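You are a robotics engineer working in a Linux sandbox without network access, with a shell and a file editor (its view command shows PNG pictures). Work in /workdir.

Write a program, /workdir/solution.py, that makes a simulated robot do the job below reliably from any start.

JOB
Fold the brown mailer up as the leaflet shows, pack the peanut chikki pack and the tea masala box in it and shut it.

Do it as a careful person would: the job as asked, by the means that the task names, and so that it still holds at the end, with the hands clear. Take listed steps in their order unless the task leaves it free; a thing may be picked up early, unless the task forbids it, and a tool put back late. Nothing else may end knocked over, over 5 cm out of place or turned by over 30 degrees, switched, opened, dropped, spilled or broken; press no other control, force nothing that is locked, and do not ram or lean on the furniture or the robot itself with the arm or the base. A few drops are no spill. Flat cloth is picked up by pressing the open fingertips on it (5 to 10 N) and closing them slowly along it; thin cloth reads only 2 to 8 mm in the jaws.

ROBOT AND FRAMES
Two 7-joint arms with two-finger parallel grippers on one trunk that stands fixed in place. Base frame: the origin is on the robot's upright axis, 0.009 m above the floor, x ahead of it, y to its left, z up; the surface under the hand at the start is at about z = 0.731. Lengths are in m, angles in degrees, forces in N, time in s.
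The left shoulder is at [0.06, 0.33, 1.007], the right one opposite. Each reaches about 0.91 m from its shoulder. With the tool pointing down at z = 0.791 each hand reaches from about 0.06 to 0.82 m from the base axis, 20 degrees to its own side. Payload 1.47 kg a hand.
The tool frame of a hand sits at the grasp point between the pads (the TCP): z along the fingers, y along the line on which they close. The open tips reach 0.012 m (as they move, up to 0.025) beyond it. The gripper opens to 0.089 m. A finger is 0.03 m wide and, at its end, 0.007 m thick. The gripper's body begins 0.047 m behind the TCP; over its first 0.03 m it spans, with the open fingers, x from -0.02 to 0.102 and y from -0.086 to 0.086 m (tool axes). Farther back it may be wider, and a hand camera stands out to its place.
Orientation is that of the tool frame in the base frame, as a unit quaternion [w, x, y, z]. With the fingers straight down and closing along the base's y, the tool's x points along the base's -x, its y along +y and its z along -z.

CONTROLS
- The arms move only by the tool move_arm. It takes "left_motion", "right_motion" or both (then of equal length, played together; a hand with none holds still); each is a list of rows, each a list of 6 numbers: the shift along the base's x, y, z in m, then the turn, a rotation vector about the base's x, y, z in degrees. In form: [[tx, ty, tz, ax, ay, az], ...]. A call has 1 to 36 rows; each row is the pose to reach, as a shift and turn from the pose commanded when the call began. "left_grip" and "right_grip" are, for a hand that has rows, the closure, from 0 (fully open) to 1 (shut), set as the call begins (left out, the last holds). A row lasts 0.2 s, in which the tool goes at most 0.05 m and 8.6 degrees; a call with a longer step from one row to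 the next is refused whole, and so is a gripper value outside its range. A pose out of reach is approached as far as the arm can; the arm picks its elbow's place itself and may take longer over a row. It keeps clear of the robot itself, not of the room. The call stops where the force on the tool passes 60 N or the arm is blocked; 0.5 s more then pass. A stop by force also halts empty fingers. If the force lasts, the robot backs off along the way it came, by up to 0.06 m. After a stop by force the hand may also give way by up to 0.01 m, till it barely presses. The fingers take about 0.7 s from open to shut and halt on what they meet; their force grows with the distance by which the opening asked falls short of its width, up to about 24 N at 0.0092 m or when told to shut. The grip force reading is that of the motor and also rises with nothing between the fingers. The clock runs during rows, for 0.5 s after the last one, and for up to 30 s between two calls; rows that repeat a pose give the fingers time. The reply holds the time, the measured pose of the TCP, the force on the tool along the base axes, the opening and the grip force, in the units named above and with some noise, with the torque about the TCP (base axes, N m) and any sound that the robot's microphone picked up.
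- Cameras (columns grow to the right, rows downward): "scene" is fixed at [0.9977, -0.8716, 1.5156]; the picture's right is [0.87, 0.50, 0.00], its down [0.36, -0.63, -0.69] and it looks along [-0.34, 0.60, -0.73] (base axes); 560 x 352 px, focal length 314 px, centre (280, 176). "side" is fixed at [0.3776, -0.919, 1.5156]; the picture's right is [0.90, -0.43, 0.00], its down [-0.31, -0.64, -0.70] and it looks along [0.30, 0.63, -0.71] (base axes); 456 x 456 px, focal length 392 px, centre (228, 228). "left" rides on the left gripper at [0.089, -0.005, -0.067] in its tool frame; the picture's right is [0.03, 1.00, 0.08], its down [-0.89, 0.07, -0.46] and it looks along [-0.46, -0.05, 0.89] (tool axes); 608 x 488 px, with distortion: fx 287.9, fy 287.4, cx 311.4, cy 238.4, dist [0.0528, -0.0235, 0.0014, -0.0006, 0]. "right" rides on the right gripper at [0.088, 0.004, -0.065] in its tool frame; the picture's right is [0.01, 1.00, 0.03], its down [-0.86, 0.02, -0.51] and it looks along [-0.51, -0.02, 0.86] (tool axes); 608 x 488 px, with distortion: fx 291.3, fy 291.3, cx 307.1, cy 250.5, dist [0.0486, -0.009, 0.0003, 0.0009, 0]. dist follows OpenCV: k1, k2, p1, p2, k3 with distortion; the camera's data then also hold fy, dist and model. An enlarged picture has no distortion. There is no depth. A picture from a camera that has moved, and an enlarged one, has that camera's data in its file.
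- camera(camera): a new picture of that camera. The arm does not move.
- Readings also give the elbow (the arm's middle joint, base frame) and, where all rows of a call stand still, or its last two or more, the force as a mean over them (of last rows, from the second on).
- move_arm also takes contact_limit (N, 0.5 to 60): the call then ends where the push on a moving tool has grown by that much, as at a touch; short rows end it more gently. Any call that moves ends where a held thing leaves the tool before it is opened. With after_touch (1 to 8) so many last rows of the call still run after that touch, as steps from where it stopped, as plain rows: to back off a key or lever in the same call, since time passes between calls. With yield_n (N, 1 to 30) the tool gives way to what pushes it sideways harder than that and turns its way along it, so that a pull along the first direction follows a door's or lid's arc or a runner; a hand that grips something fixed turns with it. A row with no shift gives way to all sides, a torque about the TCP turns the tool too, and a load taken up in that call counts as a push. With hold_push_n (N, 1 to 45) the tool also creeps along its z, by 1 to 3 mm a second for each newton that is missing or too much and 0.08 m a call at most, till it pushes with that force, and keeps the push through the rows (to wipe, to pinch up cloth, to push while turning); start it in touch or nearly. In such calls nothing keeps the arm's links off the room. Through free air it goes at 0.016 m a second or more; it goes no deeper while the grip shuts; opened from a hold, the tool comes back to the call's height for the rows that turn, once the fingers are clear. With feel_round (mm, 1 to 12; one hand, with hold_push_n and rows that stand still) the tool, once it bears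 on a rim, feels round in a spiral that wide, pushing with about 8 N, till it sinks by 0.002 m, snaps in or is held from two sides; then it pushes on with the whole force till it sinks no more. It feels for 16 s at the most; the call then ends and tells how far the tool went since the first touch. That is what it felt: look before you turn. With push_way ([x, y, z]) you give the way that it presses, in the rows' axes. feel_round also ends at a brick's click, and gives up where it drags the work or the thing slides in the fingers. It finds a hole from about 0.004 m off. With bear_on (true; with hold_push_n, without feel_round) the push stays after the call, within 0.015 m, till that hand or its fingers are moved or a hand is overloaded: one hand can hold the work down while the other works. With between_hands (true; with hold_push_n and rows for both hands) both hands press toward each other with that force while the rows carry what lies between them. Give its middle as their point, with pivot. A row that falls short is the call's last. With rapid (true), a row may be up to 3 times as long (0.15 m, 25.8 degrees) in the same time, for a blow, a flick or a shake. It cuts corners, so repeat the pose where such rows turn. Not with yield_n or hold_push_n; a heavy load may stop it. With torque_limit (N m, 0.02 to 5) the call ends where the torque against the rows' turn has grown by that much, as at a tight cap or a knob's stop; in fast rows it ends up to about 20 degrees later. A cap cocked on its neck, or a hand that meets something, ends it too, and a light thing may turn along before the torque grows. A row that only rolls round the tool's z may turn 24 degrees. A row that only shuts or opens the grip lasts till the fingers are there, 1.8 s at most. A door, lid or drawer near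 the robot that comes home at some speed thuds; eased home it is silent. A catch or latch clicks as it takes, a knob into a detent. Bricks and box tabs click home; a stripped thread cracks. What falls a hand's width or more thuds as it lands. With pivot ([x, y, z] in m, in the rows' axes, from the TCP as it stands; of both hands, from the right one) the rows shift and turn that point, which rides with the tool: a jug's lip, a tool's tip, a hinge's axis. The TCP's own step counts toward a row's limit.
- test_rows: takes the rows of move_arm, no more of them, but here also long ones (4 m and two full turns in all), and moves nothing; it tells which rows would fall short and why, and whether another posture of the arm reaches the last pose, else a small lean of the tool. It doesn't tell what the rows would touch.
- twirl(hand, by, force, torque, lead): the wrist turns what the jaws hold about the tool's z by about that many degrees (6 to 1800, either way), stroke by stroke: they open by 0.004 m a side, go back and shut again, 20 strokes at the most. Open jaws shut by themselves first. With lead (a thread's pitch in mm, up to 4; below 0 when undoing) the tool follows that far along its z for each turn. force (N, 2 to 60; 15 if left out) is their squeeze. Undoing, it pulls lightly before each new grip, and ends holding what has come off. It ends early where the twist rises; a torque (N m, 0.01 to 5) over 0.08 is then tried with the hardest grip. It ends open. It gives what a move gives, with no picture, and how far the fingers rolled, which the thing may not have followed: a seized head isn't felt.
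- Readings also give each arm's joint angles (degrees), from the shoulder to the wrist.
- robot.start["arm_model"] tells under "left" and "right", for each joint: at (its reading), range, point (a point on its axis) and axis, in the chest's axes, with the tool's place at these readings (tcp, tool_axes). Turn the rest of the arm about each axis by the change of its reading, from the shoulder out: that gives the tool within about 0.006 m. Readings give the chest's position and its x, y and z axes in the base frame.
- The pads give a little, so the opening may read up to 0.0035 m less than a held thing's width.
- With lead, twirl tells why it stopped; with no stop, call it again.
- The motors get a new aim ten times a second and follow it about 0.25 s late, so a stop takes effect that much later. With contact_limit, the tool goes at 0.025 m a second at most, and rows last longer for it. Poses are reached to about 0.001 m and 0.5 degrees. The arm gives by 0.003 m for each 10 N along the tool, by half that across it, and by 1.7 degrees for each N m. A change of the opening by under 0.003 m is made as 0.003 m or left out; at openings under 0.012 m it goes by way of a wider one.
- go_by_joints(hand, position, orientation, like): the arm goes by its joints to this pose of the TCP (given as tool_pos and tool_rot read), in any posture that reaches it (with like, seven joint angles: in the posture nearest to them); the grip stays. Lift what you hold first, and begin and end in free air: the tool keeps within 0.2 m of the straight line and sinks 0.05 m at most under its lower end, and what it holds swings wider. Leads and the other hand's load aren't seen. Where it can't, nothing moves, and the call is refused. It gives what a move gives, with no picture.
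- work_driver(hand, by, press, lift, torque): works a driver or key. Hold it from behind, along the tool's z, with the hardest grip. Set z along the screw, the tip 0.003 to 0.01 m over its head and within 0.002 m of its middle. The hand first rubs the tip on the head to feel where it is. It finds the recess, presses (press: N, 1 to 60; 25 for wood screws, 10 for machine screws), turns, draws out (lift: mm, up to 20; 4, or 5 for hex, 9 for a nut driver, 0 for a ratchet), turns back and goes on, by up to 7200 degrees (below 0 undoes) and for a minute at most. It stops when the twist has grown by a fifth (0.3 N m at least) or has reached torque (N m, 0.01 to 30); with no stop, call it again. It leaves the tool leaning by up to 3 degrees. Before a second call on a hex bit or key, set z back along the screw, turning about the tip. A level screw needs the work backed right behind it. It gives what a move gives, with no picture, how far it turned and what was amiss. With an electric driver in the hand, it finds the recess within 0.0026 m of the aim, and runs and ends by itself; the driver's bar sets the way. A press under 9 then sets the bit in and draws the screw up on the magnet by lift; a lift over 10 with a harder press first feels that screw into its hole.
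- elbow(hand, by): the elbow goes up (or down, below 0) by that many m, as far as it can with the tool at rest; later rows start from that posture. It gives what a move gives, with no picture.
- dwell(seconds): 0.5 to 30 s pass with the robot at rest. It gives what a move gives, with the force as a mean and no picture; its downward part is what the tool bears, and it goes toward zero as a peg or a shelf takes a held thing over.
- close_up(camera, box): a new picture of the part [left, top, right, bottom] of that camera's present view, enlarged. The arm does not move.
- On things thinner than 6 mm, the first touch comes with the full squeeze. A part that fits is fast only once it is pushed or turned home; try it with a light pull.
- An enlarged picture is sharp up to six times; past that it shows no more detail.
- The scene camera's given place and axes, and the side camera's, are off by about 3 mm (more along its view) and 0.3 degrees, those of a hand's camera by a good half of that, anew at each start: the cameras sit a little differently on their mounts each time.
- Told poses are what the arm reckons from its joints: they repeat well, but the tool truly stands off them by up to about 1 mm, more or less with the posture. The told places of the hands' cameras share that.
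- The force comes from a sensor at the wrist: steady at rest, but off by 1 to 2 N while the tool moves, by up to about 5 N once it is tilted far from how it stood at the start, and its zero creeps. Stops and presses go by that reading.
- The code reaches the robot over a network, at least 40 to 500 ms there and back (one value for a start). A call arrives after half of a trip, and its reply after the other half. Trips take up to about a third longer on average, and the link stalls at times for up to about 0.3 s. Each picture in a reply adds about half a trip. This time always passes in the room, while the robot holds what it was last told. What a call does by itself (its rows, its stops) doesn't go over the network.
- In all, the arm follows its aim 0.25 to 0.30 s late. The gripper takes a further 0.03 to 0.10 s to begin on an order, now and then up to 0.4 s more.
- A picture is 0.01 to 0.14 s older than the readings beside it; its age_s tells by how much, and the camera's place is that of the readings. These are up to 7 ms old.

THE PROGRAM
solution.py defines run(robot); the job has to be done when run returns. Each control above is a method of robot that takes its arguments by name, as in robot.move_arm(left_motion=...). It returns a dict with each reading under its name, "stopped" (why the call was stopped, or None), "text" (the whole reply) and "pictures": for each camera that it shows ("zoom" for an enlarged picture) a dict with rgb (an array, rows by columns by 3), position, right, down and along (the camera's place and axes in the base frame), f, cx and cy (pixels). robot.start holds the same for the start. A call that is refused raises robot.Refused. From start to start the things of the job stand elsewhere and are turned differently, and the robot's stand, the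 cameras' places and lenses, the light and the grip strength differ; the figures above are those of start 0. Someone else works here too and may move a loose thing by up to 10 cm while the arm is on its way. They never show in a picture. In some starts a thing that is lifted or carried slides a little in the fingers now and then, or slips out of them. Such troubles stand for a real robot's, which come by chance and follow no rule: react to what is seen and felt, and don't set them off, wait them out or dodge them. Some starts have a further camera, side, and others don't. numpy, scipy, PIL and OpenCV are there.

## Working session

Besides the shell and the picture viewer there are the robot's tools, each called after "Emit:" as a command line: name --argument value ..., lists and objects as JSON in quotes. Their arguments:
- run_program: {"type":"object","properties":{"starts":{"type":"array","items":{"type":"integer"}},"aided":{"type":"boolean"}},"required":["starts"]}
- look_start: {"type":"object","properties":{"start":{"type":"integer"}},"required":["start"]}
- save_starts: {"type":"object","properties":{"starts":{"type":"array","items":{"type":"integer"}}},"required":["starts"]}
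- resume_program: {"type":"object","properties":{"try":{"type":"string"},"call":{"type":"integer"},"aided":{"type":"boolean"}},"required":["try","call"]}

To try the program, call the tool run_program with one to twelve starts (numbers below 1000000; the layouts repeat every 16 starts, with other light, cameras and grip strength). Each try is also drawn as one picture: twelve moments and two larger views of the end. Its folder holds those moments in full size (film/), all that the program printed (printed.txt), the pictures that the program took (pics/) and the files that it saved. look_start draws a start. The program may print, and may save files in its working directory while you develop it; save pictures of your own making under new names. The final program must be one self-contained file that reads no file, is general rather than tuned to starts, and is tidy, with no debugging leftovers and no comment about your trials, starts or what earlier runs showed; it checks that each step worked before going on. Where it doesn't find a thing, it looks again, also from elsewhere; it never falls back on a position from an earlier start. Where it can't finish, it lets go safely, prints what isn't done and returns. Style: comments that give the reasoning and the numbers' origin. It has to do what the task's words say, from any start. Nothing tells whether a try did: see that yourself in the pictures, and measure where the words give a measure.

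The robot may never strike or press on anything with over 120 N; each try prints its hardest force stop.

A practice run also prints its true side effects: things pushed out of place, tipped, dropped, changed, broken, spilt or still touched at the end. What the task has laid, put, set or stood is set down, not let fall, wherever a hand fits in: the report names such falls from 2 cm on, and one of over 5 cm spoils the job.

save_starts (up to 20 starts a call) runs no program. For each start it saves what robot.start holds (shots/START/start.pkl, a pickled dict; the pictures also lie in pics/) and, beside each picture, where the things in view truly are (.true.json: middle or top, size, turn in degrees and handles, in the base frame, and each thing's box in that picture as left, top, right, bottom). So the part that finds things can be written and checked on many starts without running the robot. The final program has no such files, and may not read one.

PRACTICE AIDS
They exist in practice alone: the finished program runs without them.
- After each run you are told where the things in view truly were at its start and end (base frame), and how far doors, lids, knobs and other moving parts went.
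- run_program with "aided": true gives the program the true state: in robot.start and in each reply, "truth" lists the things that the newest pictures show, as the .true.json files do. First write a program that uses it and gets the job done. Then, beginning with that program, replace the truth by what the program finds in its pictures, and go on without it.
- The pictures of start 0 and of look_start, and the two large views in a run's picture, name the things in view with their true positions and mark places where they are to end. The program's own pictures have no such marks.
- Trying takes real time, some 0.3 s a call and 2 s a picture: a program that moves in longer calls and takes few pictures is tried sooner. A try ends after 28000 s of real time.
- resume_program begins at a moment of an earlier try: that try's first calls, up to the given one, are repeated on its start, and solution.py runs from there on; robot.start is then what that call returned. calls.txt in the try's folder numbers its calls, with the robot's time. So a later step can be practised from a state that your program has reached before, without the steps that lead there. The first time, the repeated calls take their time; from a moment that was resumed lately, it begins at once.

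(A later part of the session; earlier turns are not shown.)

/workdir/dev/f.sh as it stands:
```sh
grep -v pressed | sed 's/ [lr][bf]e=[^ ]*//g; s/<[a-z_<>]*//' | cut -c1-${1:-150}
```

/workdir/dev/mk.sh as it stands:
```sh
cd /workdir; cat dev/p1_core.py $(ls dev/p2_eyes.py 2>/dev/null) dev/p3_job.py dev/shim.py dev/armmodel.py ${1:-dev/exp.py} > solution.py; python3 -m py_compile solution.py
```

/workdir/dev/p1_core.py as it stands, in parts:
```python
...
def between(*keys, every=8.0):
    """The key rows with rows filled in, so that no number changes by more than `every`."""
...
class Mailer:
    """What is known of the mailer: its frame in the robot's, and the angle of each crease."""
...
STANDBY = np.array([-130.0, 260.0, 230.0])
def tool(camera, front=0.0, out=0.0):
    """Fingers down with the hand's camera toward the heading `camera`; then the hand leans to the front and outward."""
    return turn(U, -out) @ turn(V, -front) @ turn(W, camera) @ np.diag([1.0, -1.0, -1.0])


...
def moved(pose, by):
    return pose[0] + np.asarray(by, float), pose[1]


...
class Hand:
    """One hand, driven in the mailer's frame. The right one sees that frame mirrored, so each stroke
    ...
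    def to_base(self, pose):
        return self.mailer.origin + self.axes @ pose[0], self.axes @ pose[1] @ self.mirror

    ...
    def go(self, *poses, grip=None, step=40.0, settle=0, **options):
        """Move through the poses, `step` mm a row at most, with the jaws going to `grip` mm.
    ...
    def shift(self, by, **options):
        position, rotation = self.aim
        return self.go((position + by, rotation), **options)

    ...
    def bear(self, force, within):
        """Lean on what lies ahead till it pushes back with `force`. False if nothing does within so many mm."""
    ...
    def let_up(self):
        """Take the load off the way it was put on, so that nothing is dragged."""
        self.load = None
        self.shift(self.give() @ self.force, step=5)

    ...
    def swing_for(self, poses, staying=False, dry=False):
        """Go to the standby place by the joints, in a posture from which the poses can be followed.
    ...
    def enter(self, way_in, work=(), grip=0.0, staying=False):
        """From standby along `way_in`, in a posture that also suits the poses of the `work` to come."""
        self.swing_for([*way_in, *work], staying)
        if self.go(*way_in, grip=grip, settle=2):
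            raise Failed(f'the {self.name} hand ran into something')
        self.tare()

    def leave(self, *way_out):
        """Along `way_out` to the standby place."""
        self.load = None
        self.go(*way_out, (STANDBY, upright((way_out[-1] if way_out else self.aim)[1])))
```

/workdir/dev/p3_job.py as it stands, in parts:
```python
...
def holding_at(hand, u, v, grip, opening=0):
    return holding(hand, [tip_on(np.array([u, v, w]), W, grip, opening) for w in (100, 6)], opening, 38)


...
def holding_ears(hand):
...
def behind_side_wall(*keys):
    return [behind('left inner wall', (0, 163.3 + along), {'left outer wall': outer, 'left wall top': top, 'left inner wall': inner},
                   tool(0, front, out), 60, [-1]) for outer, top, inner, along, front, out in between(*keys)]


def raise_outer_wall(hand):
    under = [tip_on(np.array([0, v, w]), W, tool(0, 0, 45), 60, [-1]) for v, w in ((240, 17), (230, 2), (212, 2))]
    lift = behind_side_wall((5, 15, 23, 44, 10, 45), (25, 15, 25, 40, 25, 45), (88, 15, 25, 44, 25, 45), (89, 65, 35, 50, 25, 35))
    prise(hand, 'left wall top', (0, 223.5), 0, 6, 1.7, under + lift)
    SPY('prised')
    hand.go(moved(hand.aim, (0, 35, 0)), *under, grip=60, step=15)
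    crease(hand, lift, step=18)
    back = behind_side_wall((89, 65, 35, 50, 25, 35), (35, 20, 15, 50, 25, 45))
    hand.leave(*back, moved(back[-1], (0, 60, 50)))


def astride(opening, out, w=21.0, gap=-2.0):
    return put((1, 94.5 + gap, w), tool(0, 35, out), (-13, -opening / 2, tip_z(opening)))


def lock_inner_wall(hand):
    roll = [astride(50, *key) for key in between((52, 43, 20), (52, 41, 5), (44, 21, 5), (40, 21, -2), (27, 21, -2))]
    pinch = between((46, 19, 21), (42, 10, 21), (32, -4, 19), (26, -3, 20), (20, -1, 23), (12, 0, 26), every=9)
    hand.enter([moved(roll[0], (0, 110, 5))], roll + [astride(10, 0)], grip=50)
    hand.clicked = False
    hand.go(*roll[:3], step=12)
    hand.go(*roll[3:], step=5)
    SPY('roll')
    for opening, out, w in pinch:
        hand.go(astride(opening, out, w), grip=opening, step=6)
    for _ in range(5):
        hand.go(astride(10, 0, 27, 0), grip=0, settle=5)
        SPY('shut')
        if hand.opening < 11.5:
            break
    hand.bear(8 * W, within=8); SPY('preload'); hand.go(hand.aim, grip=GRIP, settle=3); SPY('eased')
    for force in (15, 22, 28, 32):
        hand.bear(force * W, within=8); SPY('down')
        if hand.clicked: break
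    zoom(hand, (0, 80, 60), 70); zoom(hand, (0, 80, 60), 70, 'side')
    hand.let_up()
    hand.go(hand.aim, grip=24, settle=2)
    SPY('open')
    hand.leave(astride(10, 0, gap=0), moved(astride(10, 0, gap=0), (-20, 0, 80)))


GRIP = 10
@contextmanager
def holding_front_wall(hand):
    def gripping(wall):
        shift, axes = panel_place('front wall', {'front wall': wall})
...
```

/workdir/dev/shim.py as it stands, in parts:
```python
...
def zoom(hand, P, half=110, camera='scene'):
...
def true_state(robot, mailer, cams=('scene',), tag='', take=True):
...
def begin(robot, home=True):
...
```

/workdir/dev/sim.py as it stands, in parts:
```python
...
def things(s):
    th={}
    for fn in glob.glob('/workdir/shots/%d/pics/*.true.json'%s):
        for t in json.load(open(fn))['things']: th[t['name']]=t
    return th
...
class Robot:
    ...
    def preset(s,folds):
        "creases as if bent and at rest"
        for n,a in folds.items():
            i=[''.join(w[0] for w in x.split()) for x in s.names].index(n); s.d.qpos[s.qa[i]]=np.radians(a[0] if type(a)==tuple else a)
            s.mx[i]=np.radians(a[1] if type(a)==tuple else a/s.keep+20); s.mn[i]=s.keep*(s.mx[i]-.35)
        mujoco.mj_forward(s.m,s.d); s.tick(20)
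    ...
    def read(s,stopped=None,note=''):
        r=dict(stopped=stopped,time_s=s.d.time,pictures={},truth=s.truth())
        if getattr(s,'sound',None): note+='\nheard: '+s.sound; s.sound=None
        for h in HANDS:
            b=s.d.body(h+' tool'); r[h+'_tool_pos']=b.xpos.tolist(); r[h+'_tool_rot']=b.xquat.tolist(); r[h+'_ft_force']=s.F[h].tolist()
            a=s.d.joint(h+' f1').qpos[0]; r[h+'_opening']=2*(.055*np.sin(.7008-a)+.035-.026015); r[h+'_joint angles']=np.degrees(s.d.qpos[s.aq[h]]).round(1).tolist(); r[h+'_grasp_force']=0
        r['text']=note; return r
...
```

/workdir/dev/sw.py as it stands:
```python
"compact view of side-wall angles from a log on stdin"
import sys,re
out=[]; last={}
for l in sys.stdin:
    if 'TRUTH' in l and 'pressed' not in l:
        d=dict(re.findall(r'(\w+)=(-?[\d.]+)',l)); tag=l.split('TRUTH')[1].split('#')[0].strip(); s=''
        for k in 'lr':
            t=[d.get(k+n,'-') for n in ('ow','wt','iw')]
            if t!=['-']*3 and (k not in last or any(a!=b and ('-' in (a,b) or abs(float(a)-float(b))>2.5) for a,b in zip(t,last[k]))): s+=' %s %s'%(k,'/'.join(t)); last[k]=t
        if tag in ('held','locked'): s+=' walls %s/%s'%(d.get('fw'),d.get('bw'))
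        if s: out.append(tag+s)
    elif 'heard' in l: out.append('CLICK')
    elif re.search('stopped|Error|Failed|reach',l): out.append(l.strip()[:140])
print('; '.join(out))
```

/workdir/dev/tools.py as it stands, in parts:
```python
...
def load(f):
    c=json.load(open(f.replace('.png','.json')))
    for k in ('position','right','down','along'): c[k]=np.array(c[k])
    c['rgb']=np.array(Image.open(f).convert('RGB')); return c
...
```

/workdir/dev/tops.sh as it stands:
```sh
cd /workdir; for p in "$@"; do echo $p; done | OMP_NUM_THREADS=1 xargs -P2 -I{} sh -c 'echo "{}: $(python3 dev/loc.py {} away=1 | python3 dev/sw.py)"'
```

```bash
cd /workdir && for r in 029 030; do grep -vE "pressed" runs/${r}_start12/log.txt | sed 's/ [lr]lw=[^ ]*//g' | sh dev/f.sh 150 | sed -n '2,4p;11,30p'; echo; done
```

```text
  TRUTH  #5 bw=60 fw=64 | [595.5 -22.5 736.5] 7.9
#6  run l [ -6.6  59.  131.9] F [-0.1  0.   0.1] o0  
  TRUTH out #10 | [594.1 -21.7 736.5] 8.0
#39  holding_ears l [-6.3 89.8 51.1] F [ 0.1  0.2 -0.2] o3  
  TRUTH held #44 bw=88 fw=85 | [594.3 -22.2 736.5] 7.9
#49  prise r [ -0.8 190.4  20.3] F [0.  2.  3.5] o76  
#52  prise r [ -1.1 157.3  74.6] F [-1.3  4.4  4. ] o76  
  TRUTH prised #53 fw=85 riw=30 rwt=28 | [594.2 -21.8 736.5] 7.9
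#54  raise_outer_wall r [  0.2 203.7  42.5] F [-0.4  0.1  0.4] o60  
#55  crease r [ -8.4  20.2 102.2] F [-0.1 -0.1  2.1] o60  
  TRUTH top #57 bw=89 fw=86 riw=31 row=90 rwt=68 | [594.4 -21.6 736.5] 7.8
  TRUTH outer #61 bw=89 fw=87 | [594.4 -21.6 736.5] 7.9
#64  lock_inner_wall r [ -1.1 104.   76.7] F [-0.6  0.2  1. ] o50  
#65  lock_inner_wall r [-1.5 83.1 55.5] F [-0.9  2.3  1.9] o51  
  TRUTH roll #66 fw=87 riw=27 row=90 rwt=93 | [594.3 -21.2 736.5] 7.8
#67  lock_inner_wall r [-2.2 81.2 53.1] F [-0.9  3.2  1.4] o46  
#68  lock_inner_wall r [-2.1 78.  50.9] F [-1.   2.8  1.6] o42  
#70  lock_inner_wall r [-2.  76.4 48.9] F [0.2 0.9 0.2] o36  
#71  lock_inner_wall r [-2.5 76.5 47. ] F [0.4 2.7 1.1] o32  
#72  lock_inner_wall r [-1.6 78.3 47.7] F [-0.1  1.1  3.6] o28  
#73  lock_inner_wall r [-1.8 81.9 48.4] F [0.7 0.3 3.4] o23  
#74  lock_inner_wall r [-2.  84.1 48.4] F [ 1.3 -0.5  5.4] o21  
#75  lock_inner_wall r [-1.8 84.9 48.5] F [ 0.5 -3.8  9. ] o20  

  TRUTH  #5 bw=60 fw=64 | [595.6 -22.5 736.5] 7.9
#6  run l [ -6.7  59.5 132.2] F [-0.3 -0.3  0.3] o0  
  TRUTH out #10 fw=64 | [594.6 -22.  736.5] 7.9
#39  holding_ears l [-6.  89.4 50.8] F [0.1 1.1 0. ] o3  
  TRUTH held #45 bw=93 fw=89 | [594.7 -22.4 736.5] 8.0
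#50  prise r [ -1.6 189.6  20.6] F [0.2 1.2 3. ] o75  
#53  prise r [ -2.3 157.2  74.6] F [0.5 3.5 2.6] o76  
  TRUTH prised #54 fw=90 riw=17 rwt=41 | [593.6 -21.4 736.5] 7.9
#55  raise_outer_wall r [  0.7 203.3  42.7] F [0.  0.  0.5] o60  
#56  crease r [ -8.4  20.5 102.9] F [0.6 0.8 3. ] o60  
  TRUTH top #58 bw=77 fw=92 riw=21 row=90 rwt=71 | [590.2  -0.2 736.5] 9.0
  TRUTH outer #62 bw=77 fw=92 row=49 | [590.4  -0.5 736.5] 8.9
#63 swing_for enter r [-130.   259.9  229.6] F [-0.7 -0.   0. ] o60 ['poor reach 6 [-74. -19.  74. 121.  20.  65.  -0.]'] 
#65  lock_inner_wall r [ -0.9 104.9  77.1] F [-0.1  0.5  0.2] o50  
#66  lock_inner_wall r [-0.6 83.8 55.6] F [0.1 3.  1.1] o51  
  TRUTH roll #67 bw=77 fw=91 riw=56 row=90 rwt=66 | [590.4  -0.9 736.5] 8.9
#68  lock_inner_wall r [-0.7 81.6 53.1] F [ 0.7  2.9 -0.3] o46  
#70  lock_inner_wall r [-0.7 78.9 50.8] F [ 2.7  4.1 -0.6] o43  
#71  lock_inner_wall r [-1.1 77.9 47.6] F [ 1.9  4.  -0.3] o38  
#72  lock_inner_wall r [-1.4 77.7 45.4] F [ 2.2  5.  -0.3] o34  
#73  lock_inner_wall r [-1.4 80.2 46.9] F [ 2.9  4.8 -0.1] o29  
#74  lock_inner_wall r [-1.9 85.  49.2] F [ 2.6  4.8 -1.8] o24  
#75  lock_inner_wall r [-2.  89.5 51. ] F [ 2.7  3.9 -3.3] o19  
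```

```bash
cd /workdir && python3 - <<'E'
s=open('/workdir/dev/p3_job.py').read()
s=s.replace("(5, 15, 23, 44, 10, 45), (25, 15, 25, 40, 25, 45), (88, 15, 25, 44, 25, 45), (89, 65, 35, 50, 25, 35)","(5, 15, 23, 42, 10, 45), (25, 15, 25, 37, 25, 45), (88, 15, 25, 38, 25, 45), (96, 60, 35, 45, 25, 35)")
s=s.replace("behind_side_wall((89, 65, 35, 50, 25, 35), (35, 20, 15, 50, 25, 45))","behind_side_wall((96, 60, 35, 45, 25, 35), (35, 20, 15, 45, 25, 45))")
a=s.index('def lock_inner_wall')
s=s[:a]+'''def lock_inner_wall(hand):
    roll = [astride(50, *key) for key in between((52, 43, 20), (52, 41, 5), (44, 21, 5), (40, 21, -2), (27, 21, -2))]
    pinch = between((46, 19, 21), (42, 10, 21), (32, -4, 20), (26, -3, 19), (18, -1, 19), every=9)
    shut = astride(10, 0, 19, 0)
    hand.enter([moved(roll[0], (0, 110, 5))], [*roll, shut], grip=50)
    hand.clicked = False
    hand.go(*roll[:3], step=12)
    hand.go(*roll[3:], step=5)
    SPY('roll')
    for opening, out, w in pinch:
        hand.go(astride(opening, out, w), grip=opening, step=6)
    for _ in range(15):
        hand.go(shut, grip=0, settle=10)
        SPY('shut')
        if hand.opening < 11:
            break
    hand.bear(15 * W, within=8); SPY('preload')
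    hand.bear(28 * W, within=8); SPY('preload')
    hand.go(hand.aim, grip=GRIP, settle=3); SPY('eased')
    for force in (15, 22, 28):
        if hand.clicked: break
        hand.bear(force * W, within=10); SPY('down')
    hand.let_up()
    hand.go(hand.aim, grip=24, settle=2)
    SPY('open')
    hand.leave(shut, moved(shut, (-20, 0, 80)))


GRIP = 10
'''
open('/workdir/dev/p3_job.py','w').write(s)
E
cat > dev/exp3.py <<'E'
def run(robot):
    loc = getattr(robot, 'local', 0) is True
    if loc: robot.preset({'bw':(60,131),'fw':(64,131),'lbe':91,'lfe':91,'rbe':94,'rfe':95})
    robot, mailer, near, far = begin(robot, loc); T = lambda t: true_state(robot, mailer, ('scene', 'left', 'right'), tag=t); T('')
    if loc:
        with holding_at(near, 0, 50, tool(90, 0, 12)): raise_outer_wall(far)
    else: raise_outer_wall(far); near.shift(120 * W); near.leave()
    T('outer')
    with holding_ears(near):
        T('held')
        lock_inner_wall(far)
    T('locked')
    with holding_at(far, 0, 50, tool(90, 3, 12)):
        raise_outer_wall(near); T('outer')
        lock_inner_wall(near)
    T('locked'); zoom(near, (0, 0, 50), 120)
E
sh dev/mk.sh dev/exp3.py; sh dev/tops.sh "3 top=1.1" "12 top=1.0"
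```

```text
3 top=1.1: prised r -/11/49; top r 93/39/52; outer r 50/16/25; held walls 81/89; roll r 90/68/54; shut r 90/61/120; CLICK; eased r 89/84/96; locked r 89/81/98 walls 82/82; prised l -/-/17; top l 90/49/44; outer l 37/22/19; roll l 90/76/46; shut l 89/80/101; CLICK; eased l 89/82/98; locked walls 82/82
12 top=1.0: prised r -/43/13; top r 94/65/25; outer r 50/32/8; held r 47/31/7 walls 82/89; roll r 90/89/31; shut r 89/73/108; CLICK; preload r 90/81/100; preload r 89/84/97; locked r 89/82/100 walls 82/87; prised l -/43/13; top l 90/80/14; outer l 48/42/2; #120 swing_for enter<lock_inner_wall l [-130.  260.  230.] F [0. 0. 0.] o60 ['poor reach 10 [  8. -18.   9. 135.   3.  63.  43.]']; roll l 90/84/36; CLICK; shut l 90/79/101; eased l 89/83/97; #142  leave<lock_inner_wall l [-123.6  270.4  230.5] F [0. 0. 0.] o24 ['left hand out of reach row 9 by 19 q [   9.   12.   10.  103.  175. ; locked walls 82/82
```

Emit:
resume_program --try "028_start12" --call 114 --aided true

```text
start 12: the program ran to its end; ended at 618 s after 167 calls; force stops 0; side effects: none; picture: runs/031_start12/film.png
truly, at the start (base frame, m): brown mailer middle [0.593, -0.021, 0.738], turned -80.0 degrees; peanut chikki pack middle [0.574, -0.325, 0.744], turned -109.0 degrees; brown mailer inside top [0.596, -0.02, 0.739], turned -80.0 degrees; tea masala box middle [0.658, 0.285, 0.746], turned -80.0 degrees; brown mailer right front ear middle [0.53, -0.147, 0.738], turned to -0.0 degrees (shut 90.0, open 0.0); brown mailer left front ear middle [0.49, 0.077, 0.738], turned to -0.0 degrees (shut 90.0, open 0.0); brown mailer front wall middle [0.509, -0.036, 0.738], turned to 0.0 degrees (shut 90.0, open 0.0); brown mailer left inner wall middle [0.558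, 0.171, 0.738], turned to 0.0 degrees (shut 90.0, open 0.0); brown mailer left wall top middle [0.564, 0.137, 0.738], turned to 0.0 degrees (shut 90.0, open 0.0); brown mailer left outer wall middle [0.57, 0.103, 0.738], turned to -0.0 degrees (shut 90.0, open 0.0); brown mailer right outer wall middle [0.615, -0.144, 0.738], turned to -0.0 degrees (shut 90.0, open 0.0); brown mailer right wall top middle [0.621, -0.178, 0.738], turned to 0.0 degrees (shut 90.0, open 0.0); brown mailer right inner wall middle [0.627, -0.212, 0.738], turned to 0.0 degrees (shut 90.0, open 0.0); brown mailer left back ear middle [0.655, 0.106, 0.738], turned to 0.0 degrees (shut 90.0, open 0.0); brown mailer right back ear middle [0.695, -0.118, 0.738], turned to 0.0 degrees (shut 90.0, open 0.0); brown mailer back wall middle [0.677, -0.005, 0.738], turned to -0.0 degrees (shut 90.0, open 0.0)
truly, at the end (base frame, m): brown mailer middle [0.591, -0.022, 0.738], turned -83.0 degrees; peanut chikki pack middle [0.574, -0.325, 0.744], turned -109.0 degrees; brown mailer inside top [0.595, -0.021, 0.739], turned -83.0 degrees; tea masala box middle [0.658, 0.285, 0.746], turned -80.0 degrees; brown mailer right lid wing middle [0.658, -0.119, 0.853], turned to 0.5 degrees (shut 90.0, open 0.0); brown mailer left lid wing middle [0.631, 0.089, 0.853], turned to 0.9 degrees (shut 90.0, open 0.0); brown mailer left wall top middle [0.579, 0.068, 0.801], turned to 87.8 degrees (shut 90.0, open 0.0); brown mailer right wall top middle [0.603, -0.111, 0.801], turned to 86.4 degrees (shut 90.0, open 0.0); brown mailer left front ear middle [0.549, 0.064, 0.768], turned to 89.5 degrees (shut 90.0, open 0.0); brown mailer right front ear middle [0.572, -0.115, 0.768], turned to 89.5 degrees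 (shut 90.0, open 0.0); brown mailer left outer wall middle [0.579, 0.071, 0.769], turned to 89.6 degrees (shut 90.0, open 0.0); brown mailer right outer wall middle [0.603, -0.115, 0.769], turned to 89.6 degrees (shut 90.0, open 0.0); brown mailer left inner wall middle [0.58, 0.064, 0.77], turned to 92.2 degrees (shut 90.0, open 0.0); brown mailer right inner wall middle [0.602, -0.107, 0.77], turned to 93.0 degrees (shut 90.0, open 0.0); brown mailer left back ear middle [0.609, 0.071, 0.767], turned to 89.5 degrees (shut 90.0, open 0.0); brown mailer right back ear middle [0.632, -0.107, 0.767], turned to 89.5 degrees (shut 90.0, open 0.0)
truly, parts that move: brown mailer right front ear turns from 90 (shut) to 0 (open) degrees: -0 at the start, -0 to 119.1 on the way, 89.5 at the end; brown mailer left front ear turns from 90 (shut) to 0 (open) degrees: -0 at the start, -0 to 92.7 on the way, 89.5 at the end; brown mailer front wall turns from 90 (shut) to 0 (open) degrees: 0 at the start, 0 to 89 on the way, 89 at the end; brown mailer left inner wall turns from 90 (shut) to 0 (open) degrees: 0 at the start, 0 to 109 on the way, 92.2 at the end; brown mailer left wall top turns from 90 (shut) to 0 (open) degrees: 0 at the start, 0 to 98.9 on the way, 87.8 at the end; brown mailer left outer wall turns from 90 (shut) to 0 (open) degrees: -0 at the start, -0 to 90.4 on the way, 89.6 at the end; brown mailer right outer wall turns from 90 (shut) to 0 (open) degrees: -0 at the start, -0 to 100.6 on the way, 89.6 at the end; brown mailer right wall top turns from 90 (shut) to 0 (open) degrees: 0 at the start, 0 to 87.8 on the way, 86.4 at the end
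```

```bash
cd /workdir && python3 dev/sw.py < runs/031_start12/log.txt; grep -E "lock_inner|TRUTH (shut|down|open|prel|eased)|heard" runs/031_start12/log.txt | sed 's/|.*//; s/ [lr]lw=[^ ]*//g' | grep -vE "o(3|4|5)[0-9] " | sh dev/f.sh 130
```

```text
prised r -/24/35; top r 100/51/40; outer r 56/28/20; held walls 82/89; roll r 90/83/39; shut r 90/72/101; shut r 90/70/110; preload r 90/75/105; CLICK; down r 90/87/93; locked walls None/None; prised l -/39/19; top l 90/82/17; outer l 50/-/-; roll l 90/99/20; shut l 89/84/83; shut l 89/81/88; shut l 89/78/92; shut l 90/72/100; shut l 90/70/104; shut l 90/71/109; preload l 90/76/105; eased l 90/79/101; CLICK; down l 90/88/93; locked walls None/None
#69  lock_inner_wall r [-2.6 79.6 46.4] F [-0.2  3.7  1.4] o26  
#70  lock_inner_wall r [-2.  82.5 46.8] F [0.9 0.5 0.5] o20  
#71  lock_inner_wall r [-2.1 86.4 47.7] F [ 0.8 -2.8  1. ] o15  
  TRUTH shut #72 fw=84 riw=101 row=90 rwt=72 
#73  lock_inner_wall r [-2.5 88.9 47.2] F [ 5.5 -3.6  4.2] o10  
  TRUTH shut #74 fw=84 riw=110 row=90 rwt=70 
  TRUTH preload #76 fw=84 riw=110 row=90 rwt=71 
  TRUTH preload #79 fw=85 riw=105 row=90 rwt=75 
#80  lock_inner_wall r [-2.3 89.1 45.9] F [ 0.5 -1.2  0.3] o10  
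  TRUTH eased #81 fw=85 riw=104 row=90 rwt=76 
#82  bear r [-3.8 88.5 37.5] F [ 6.3  0.9 28.5] o10 ['heard: click, click'] 
  TRUTH down #84 fw=85 riw=93 row=90 rwt=87 
#86  lock_inner_wall r [-0.8 86.7 40.9] F [ 0.2 -0.2  0.3] o24  
  TRUTH open #87 fw=85 riw=93 row=90 rwt=86 
#131  lock_inner_wall l [-1.3 80.8 48.6] F [-3.4  5.4  4.2] o28  
#132  lock_inner_wall l [-1.3 83.2 49.6] F [-1.9  1.   3.7] o23  
#133  lock_inner_wall l [-1.4 86.3 49.8] F [ 0.9 -3.9  2.3] o20  
  TRUTH shut #134 bw=91 fw=86 liw=83 low=89 lwt=84 riw=93 row=90 rwt=86 
#135  lock_inner_wall l [-1.4 86.6 49.8] F [ 0.5 -2.8  2.2] o19  
  TRUTH shut #136 bw=91 fw=86 liw=85 low=89 lwt=82 riw=93 row=90 rwt=86 
#137  lock_inner_wall l [-1.3 86.7 49.8] F [ 1.  -2.7  2.5] o19  
  TRUTH shut #138 bw=91 fw=86 liw=88 low=89 lwt=81 riw=93 row=90 rwt=86 
#139  lock_inner_wall l [-1.4 87.  49.8] F [ 0.9 -2.6  2.5] o18  
  TRUTH shut #140 bw=91 fw=86 liw=90 low=89 lwt=79 riw=93 row=90 rwt=86 
#141  lock_inner_wall l [-1.3 87.2 49.8] F [ 0.1 -2.1  2.9] o18  
  TRUTH shut #142 bw=91 fw=86 liw=92 low=89 lwt=78 riw=93 row=90 rwt=86 
#143  lock_inner_wall l [-1.4 87.6 49.8] F [ 0.4 -2.2  3.2] o17  
  TRUTH shut #144 bw=91 fw=86 liw=94 low=89 lwt=76 riw=93 row=90 rwt=86 
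#145  lock_inner_wall l [-1.4 88.1 49.7] F [-1.1  0.   4.9] o15  
  TRUTH shut #146 bw=91 fw=86 liw=100 low=90 lwt=72 riw=93 row=90 rwt=86 
#147  lock_inner_wall l [-1.3 88.3 49.9] F [-1.2  0.5  4.9] o14  
  TRUTH shut #148 bw=91 fw=86 liw=104 low=90 lwt=70 riw=93 row=90 rwt=86 
#149  lock_inner_wall l [-1.2 90.6 49.6] F [-1.3  1.7  3.2] o9  
  TRUTH shut #150 bw=91 fw=86 liw=109 low=90 lwt=71 riw=93 row=90 rwt=86 
  TRUTH preload #152 bw=91 fw=86 liw=108 low=90 lwt=72 riw=93 row=90 rwt=86 
  TRUTH preload #154 bw=91 fw=86 liw=105 low=90 lwt=76 riw=93 row=90 rwt=86 
#155  lock_inner_wall l [-1.2 90.5 47.9] F [ 1.2 -0.2 -1. ] o10  
  TRUTH eased #156 bw=91 fw=86 liw=101 low=90 lwt=79 riw=93 row=90 rwt=86 
#157  bear l [-4.6 90.8 36.9] F [ 1.9 -3.6 22.3] o10 ['heard: click, click'] 
  TRUTH down #158 bw=91 fw=86 liw=93 low=90 lwt=88 riw=93 row=90 rwt=86 
#160  lock_inner_wall l [-4.6 90.1 37.9] F [-2.6  0.5  2.4] o24  
  TRUTH open #161 bw=91 fw=86 liw=92 low=90 lwt=88 riw=93 row=90 rwt=86 
```

```bash
cd /workdir && grep -E "^#(7[4-9]|8[0-9]|15[1-9]|16[0-3]) " runs/031_start12/log.txt | cut -c1-330; sed -n 188,200p runs/031_start12/calls.txt | cut -c1-200; ls runs/031_start12; grep -c . runs/031_start12/calls.txt
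```

```text
#80  lock_inner_wall<run r [-2.3 89.1 45.9] F [ 0.5 -1.2  0.3] o10  
#82  bear r [-3.8 88.5 37.5] F [ 6.3  0.9 28.5] o10 ['heard: click, click'] 
#86  lock_inner_wall<run r [-0.8 86.7 40.9] F [ 0.2 -0.2  0.3] o24  
#155  lock_inner_wall<run l [-1.2 90.5 47.9] F [ 1.2 -0.2 -1. ] o10  
#157  bear l [-4.6 90.8 36.9] F [ 1.9 -3.6 22.3] o10 ['heard: click, click'] 
#160  lock_inner_wall<run l [-4.6 90.1 37.9] F [-2.6  0.5  2.4] o24  
188 441.9 s move_arm
189 442.4 s camera
190 444.6 s move_arm
191 446.4 s move_arm
192 446.8 s camera
193 449.3 s move_arm
194 449.8 s camera
195 452.0 s move_arm
196 454.0 s move_arm
197 454.5 s camera
198 456.3 s move_arm
199 458.1 s move_arm
200 458.5 s camera
calls.txt
film
film.png
log.txt
pics
printed.txt
solution.py
281
```

Emit:
save_starts --starts '[16,17,18,19,20,21,22,23,24,25,26,27,28,29,30,31,32,33,34,35]'

```text
shots/16: start.pkl, pics/000_scene.true.json, pics/000_right.true.json, pics/000_left.true.json, pics/000_side.true.json
shots/17: start.pkl, pics/000_scene.true.json, pics/000_right.true.json, pics/000_left.true.json, pics/000_side.true.json
shots/18: start.pkl, pics/000_scene.true.json, pics/000_right.true.json, pics/000_left.true.json, pics/000_side.true.json
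shots/19: start.pkl, pics/000_scene.true.json, pics/000_right.true.json, pics/000_left.true.json, pics/000_side.true.json
shots/20: start.pkl, pics/000_scene.true.json, pics/000_right.true.json, pics/000_left.true.json, pics/000_side.true.json
shots/21: start.pkl, pics/000_scene.true.json, pics/000_right.true.json, pics/000_left.true.json, pics/000_side.true.json
shots/22: start.pkl, pics/000_scene.true.json, pics/000_right.true.json, pics/000_left.true.json, pics/000_side.true.json
shots/23: start.pkl, pics/000_scene.true.json, pics/000_right.true.json, pics/000_left.true.json, pics/000_side.true.json
shots/24: start.pkl, pics/000_scene.true.json, pics/000_right.true.json, pics/000_left.true.json, pics/000_side.true.json
shots/25: start.pkl, pics/000_scene.true.json, pics/000_right.true.json, pics/000_left.true.json, pics/000_side.true.json
shots/26: start.pkl, pics/000_scene.true.json, pics/000_right.true.json, pics/000_left.true.json, pics/000_side.true.json
shots/27: start.pkl, pics/000_scene.true.json, pics/000_right.true.json, pics/000_left.true.json, pics/000_side.true.json
shots/28: start.pkl, pics/000_scene.true.json, pics/000_right.true.json, pics/000_left.true.json, pics/000_side.true.json
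shots/29: start.pkl, pics/000_scene.true.json, pics/000_right.true.json, pics/000_left.true.json, pics/000_side.true.json
shots/30: start.pkl, pics/000_scene.true.json, pics/000_right.true.json, pics/000_left.true.json, pics/000_side.true.json
shots/31: start.pkl, pics/000_scene.true.json, pics/000_right.true.json, pics/000_left.true.json, pics/000_side.true.json
shots/32: start.pkl, pics/000_scene.true.json, pics/000_right.true.json, pics/000_left.true.json, pics/000_side.true.json
shots/33: start.pkl, pics/000_scene.true.json, pics/000_right.true.json, pics/000_left.true.json, pics/000_side.true.json
shots/34: start.pkl, pics/000_scene.true.json, pics/000_right.true.json, pics/000_left.true.json, pics/000_side.true.json
shots/35: start.pkl, pics/000_scene.true.json, pics/000_right.true.json, pics/000_left.true.json, pics/000_side.true.json
```

```bash
cd /workdir && python3 - <<'E'
import pickle,numpy as np,sys
sys.path.insert(0,'dev'); import sim
np.set_printoptions(precision=0,suppress=True,linewidth=200)
for s in list(range(0,4))+list(range(16,36)):
    st=pickle.load(open('shots/%d/start.pkl'%s,'rb')); t=sim.things(s); m=t['brown mailer']
    print(s,(np.array(st['left_tool_pos'])*1000).astype(int),(np.array(st['right_tool_pos'])*1000).astype(int),'q7',st['left_joint angles'][6],st['right_joint angles'][6],'side' in st['pictures'],(np.array(m['centre'])*1000).astype(int),m['yaw'])
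st=pickle.load(open('shots/18/start.pkl','rb')); print(st['left_joint angles'],st['right_joint angles'],st['left_tool_rot'],st['right_tool_rot'])
E
```

```text
0 [ 434  159 1014] [ 512 -268 1020] q7 -150.6 -149.7 True [580 -34 732] -87.0
1 [ 443  133 1012] [ 431 -167 1003] q7 -150.2 -146.4 True [594 -35 743] -111.0
2 [ 396  326 1071] [ 459  -52 1038] q7 159.4 -145.2 True [557 119 751] -94.0
3 [ 348  608 1052] [ 533 -256 1004] q7 137.3 -145.2 True [597  19 747] -73.0
16 [533 161 965] [ 561 -324 1027] q7 -158.0 -145.7 True [580 -34 732] -87.0
17 [ 440  141 1003] [ 408 -218 1053] q7 -150.6 -132.5 True [594 -35 743] -111.0
18 [ 293  655 1053] [ 400 -540 1084] q7 129.3 148.0 True [557 119 751] -94.0
19 [ 348  607 1011] [ 421 -189 1077] q7 137.3 -132.7 True [597  19 747] -73.0
20 [489 137 972] [ 406 -222 1050] q7 -155.8 -145.6 True [603 -73 733] -110.0
21 [444 674 982] [ 347 -608 1024] q7 136.4 137.8 True [614 -14 751] -115.0
22 [ 353  602 1008] [ 433 -160 1063] q7 138.2 -146.8 True [588  18 733] -87.0
23 [ 437  149 1022] [ 454 -221 1059] q7 -150.5 -139.6 True [594 -65 747] -124.0
24 [ 449  669 1031] [ 581 -268  975] q7 136.1 -152.4 True [594 -42 737] -77.0
25 [ 440  142 1064] [ 522 -291 1007] q7 -150.3 -149.2 True [563 -44 748] -97.0
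26 [572 218 988] [ 435 -155 1053] q7 -139.4 -146.8 True [595  19 742] -90.0
27 [ 424  183 1011] [ 354 -601 1051] q7 -143.3 138.7 True [581  -9 739] -106.0
28 [603 205 984] [ 402 -227 1037] q7 -161.4 -145.4 True [593 -21 738] -80.0
29 [577 204 980] [ 526 -306  989] q7 -134.2 -137.6 True [589 -74 739] -73.0
30 [ 466  261 1008] [ 471 -247  974] q7 -139.6 -141.7 True [576   8 743] -89.0
31 [448 259 988] [ 445 -126 1060] q7 -158.8 -148.8 True [595  48 750] -132.0
32 [ 437  150 1053] [ 401 -230 1069] q7 -150.4 -145.7 True [580 -34 732] -87.0
33 [ 425  181 1074] [ 414 -206 1019] q7 -143.9 -145.5 True [594 -35 743] -111.0
34 [ 294  654 1090] [ 382  -83 1076] q7 128.6 -141.0 True [557 119 751] -94.0
35 [ 348  608 1077] [ 443 -674 1032] q7 137.4 134.4 True [597  19 747] -73.0
[-38.0, -15.9, -14.3, 118.5, -3.9, 77.0, 129.3] [-33.8, -15.3, 1.8, 113.5, 0.6, 81.7, 148.0] [0.0, -0.002, 1.0, -0.001] [0.001, 0.002, 1.0, 0.0]
```

```bash
cd /workdir && python3 - <<'E'
import sys,pickle; sys.path.insert(0,'/workdir/dev')
import sim
exec(open('dev/p1_core.py').read())
np.set_printoptions(precision=0,suppress=True,linewidth=200)
class R: pass
s=18; r=R(); r.start=pickle.load(open('/workdir/shots/%d/start.pkl'%s,'rb')); t=sim.things(s)['brown mailer']; m=Mailer(); m.origin=np.r_[t['centre'][:2],t['foot_top_z'][0]]*1000; m.yaw=t['yaw']+90
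L,Rr=Hand(r,m,'left'),Hand(r,m,'right'); L.other=Rr; Rr.other=L
for h in (L,Rr):
    print(h.to_base((STANDBY,np.eye(3)))[0])
    for p in h.swing_for([(STANDBY,tool(90))],dry=True): print(p[0],np.array(p[1]))
E
cat runs/028_start18/log.txt; cat runs/028_start18/calls.txt
```

```text
[445. 387. 980.]
25.0 [-12. -16.   4. 131.   1.  65.  77.]
25.0 [ -7. -16.  -1. 131.  -0.  65.  78.]
[ 409. -131.  980.]
25.0 [ 24. -13.   5. 129.   1.  65. 122.]
25.0 [ 29. -13.   0. 129.   0.  65. 124.]
  TRUTH  #2  | [0. 0. 0.] 0.0
1 0.1 s camera
```

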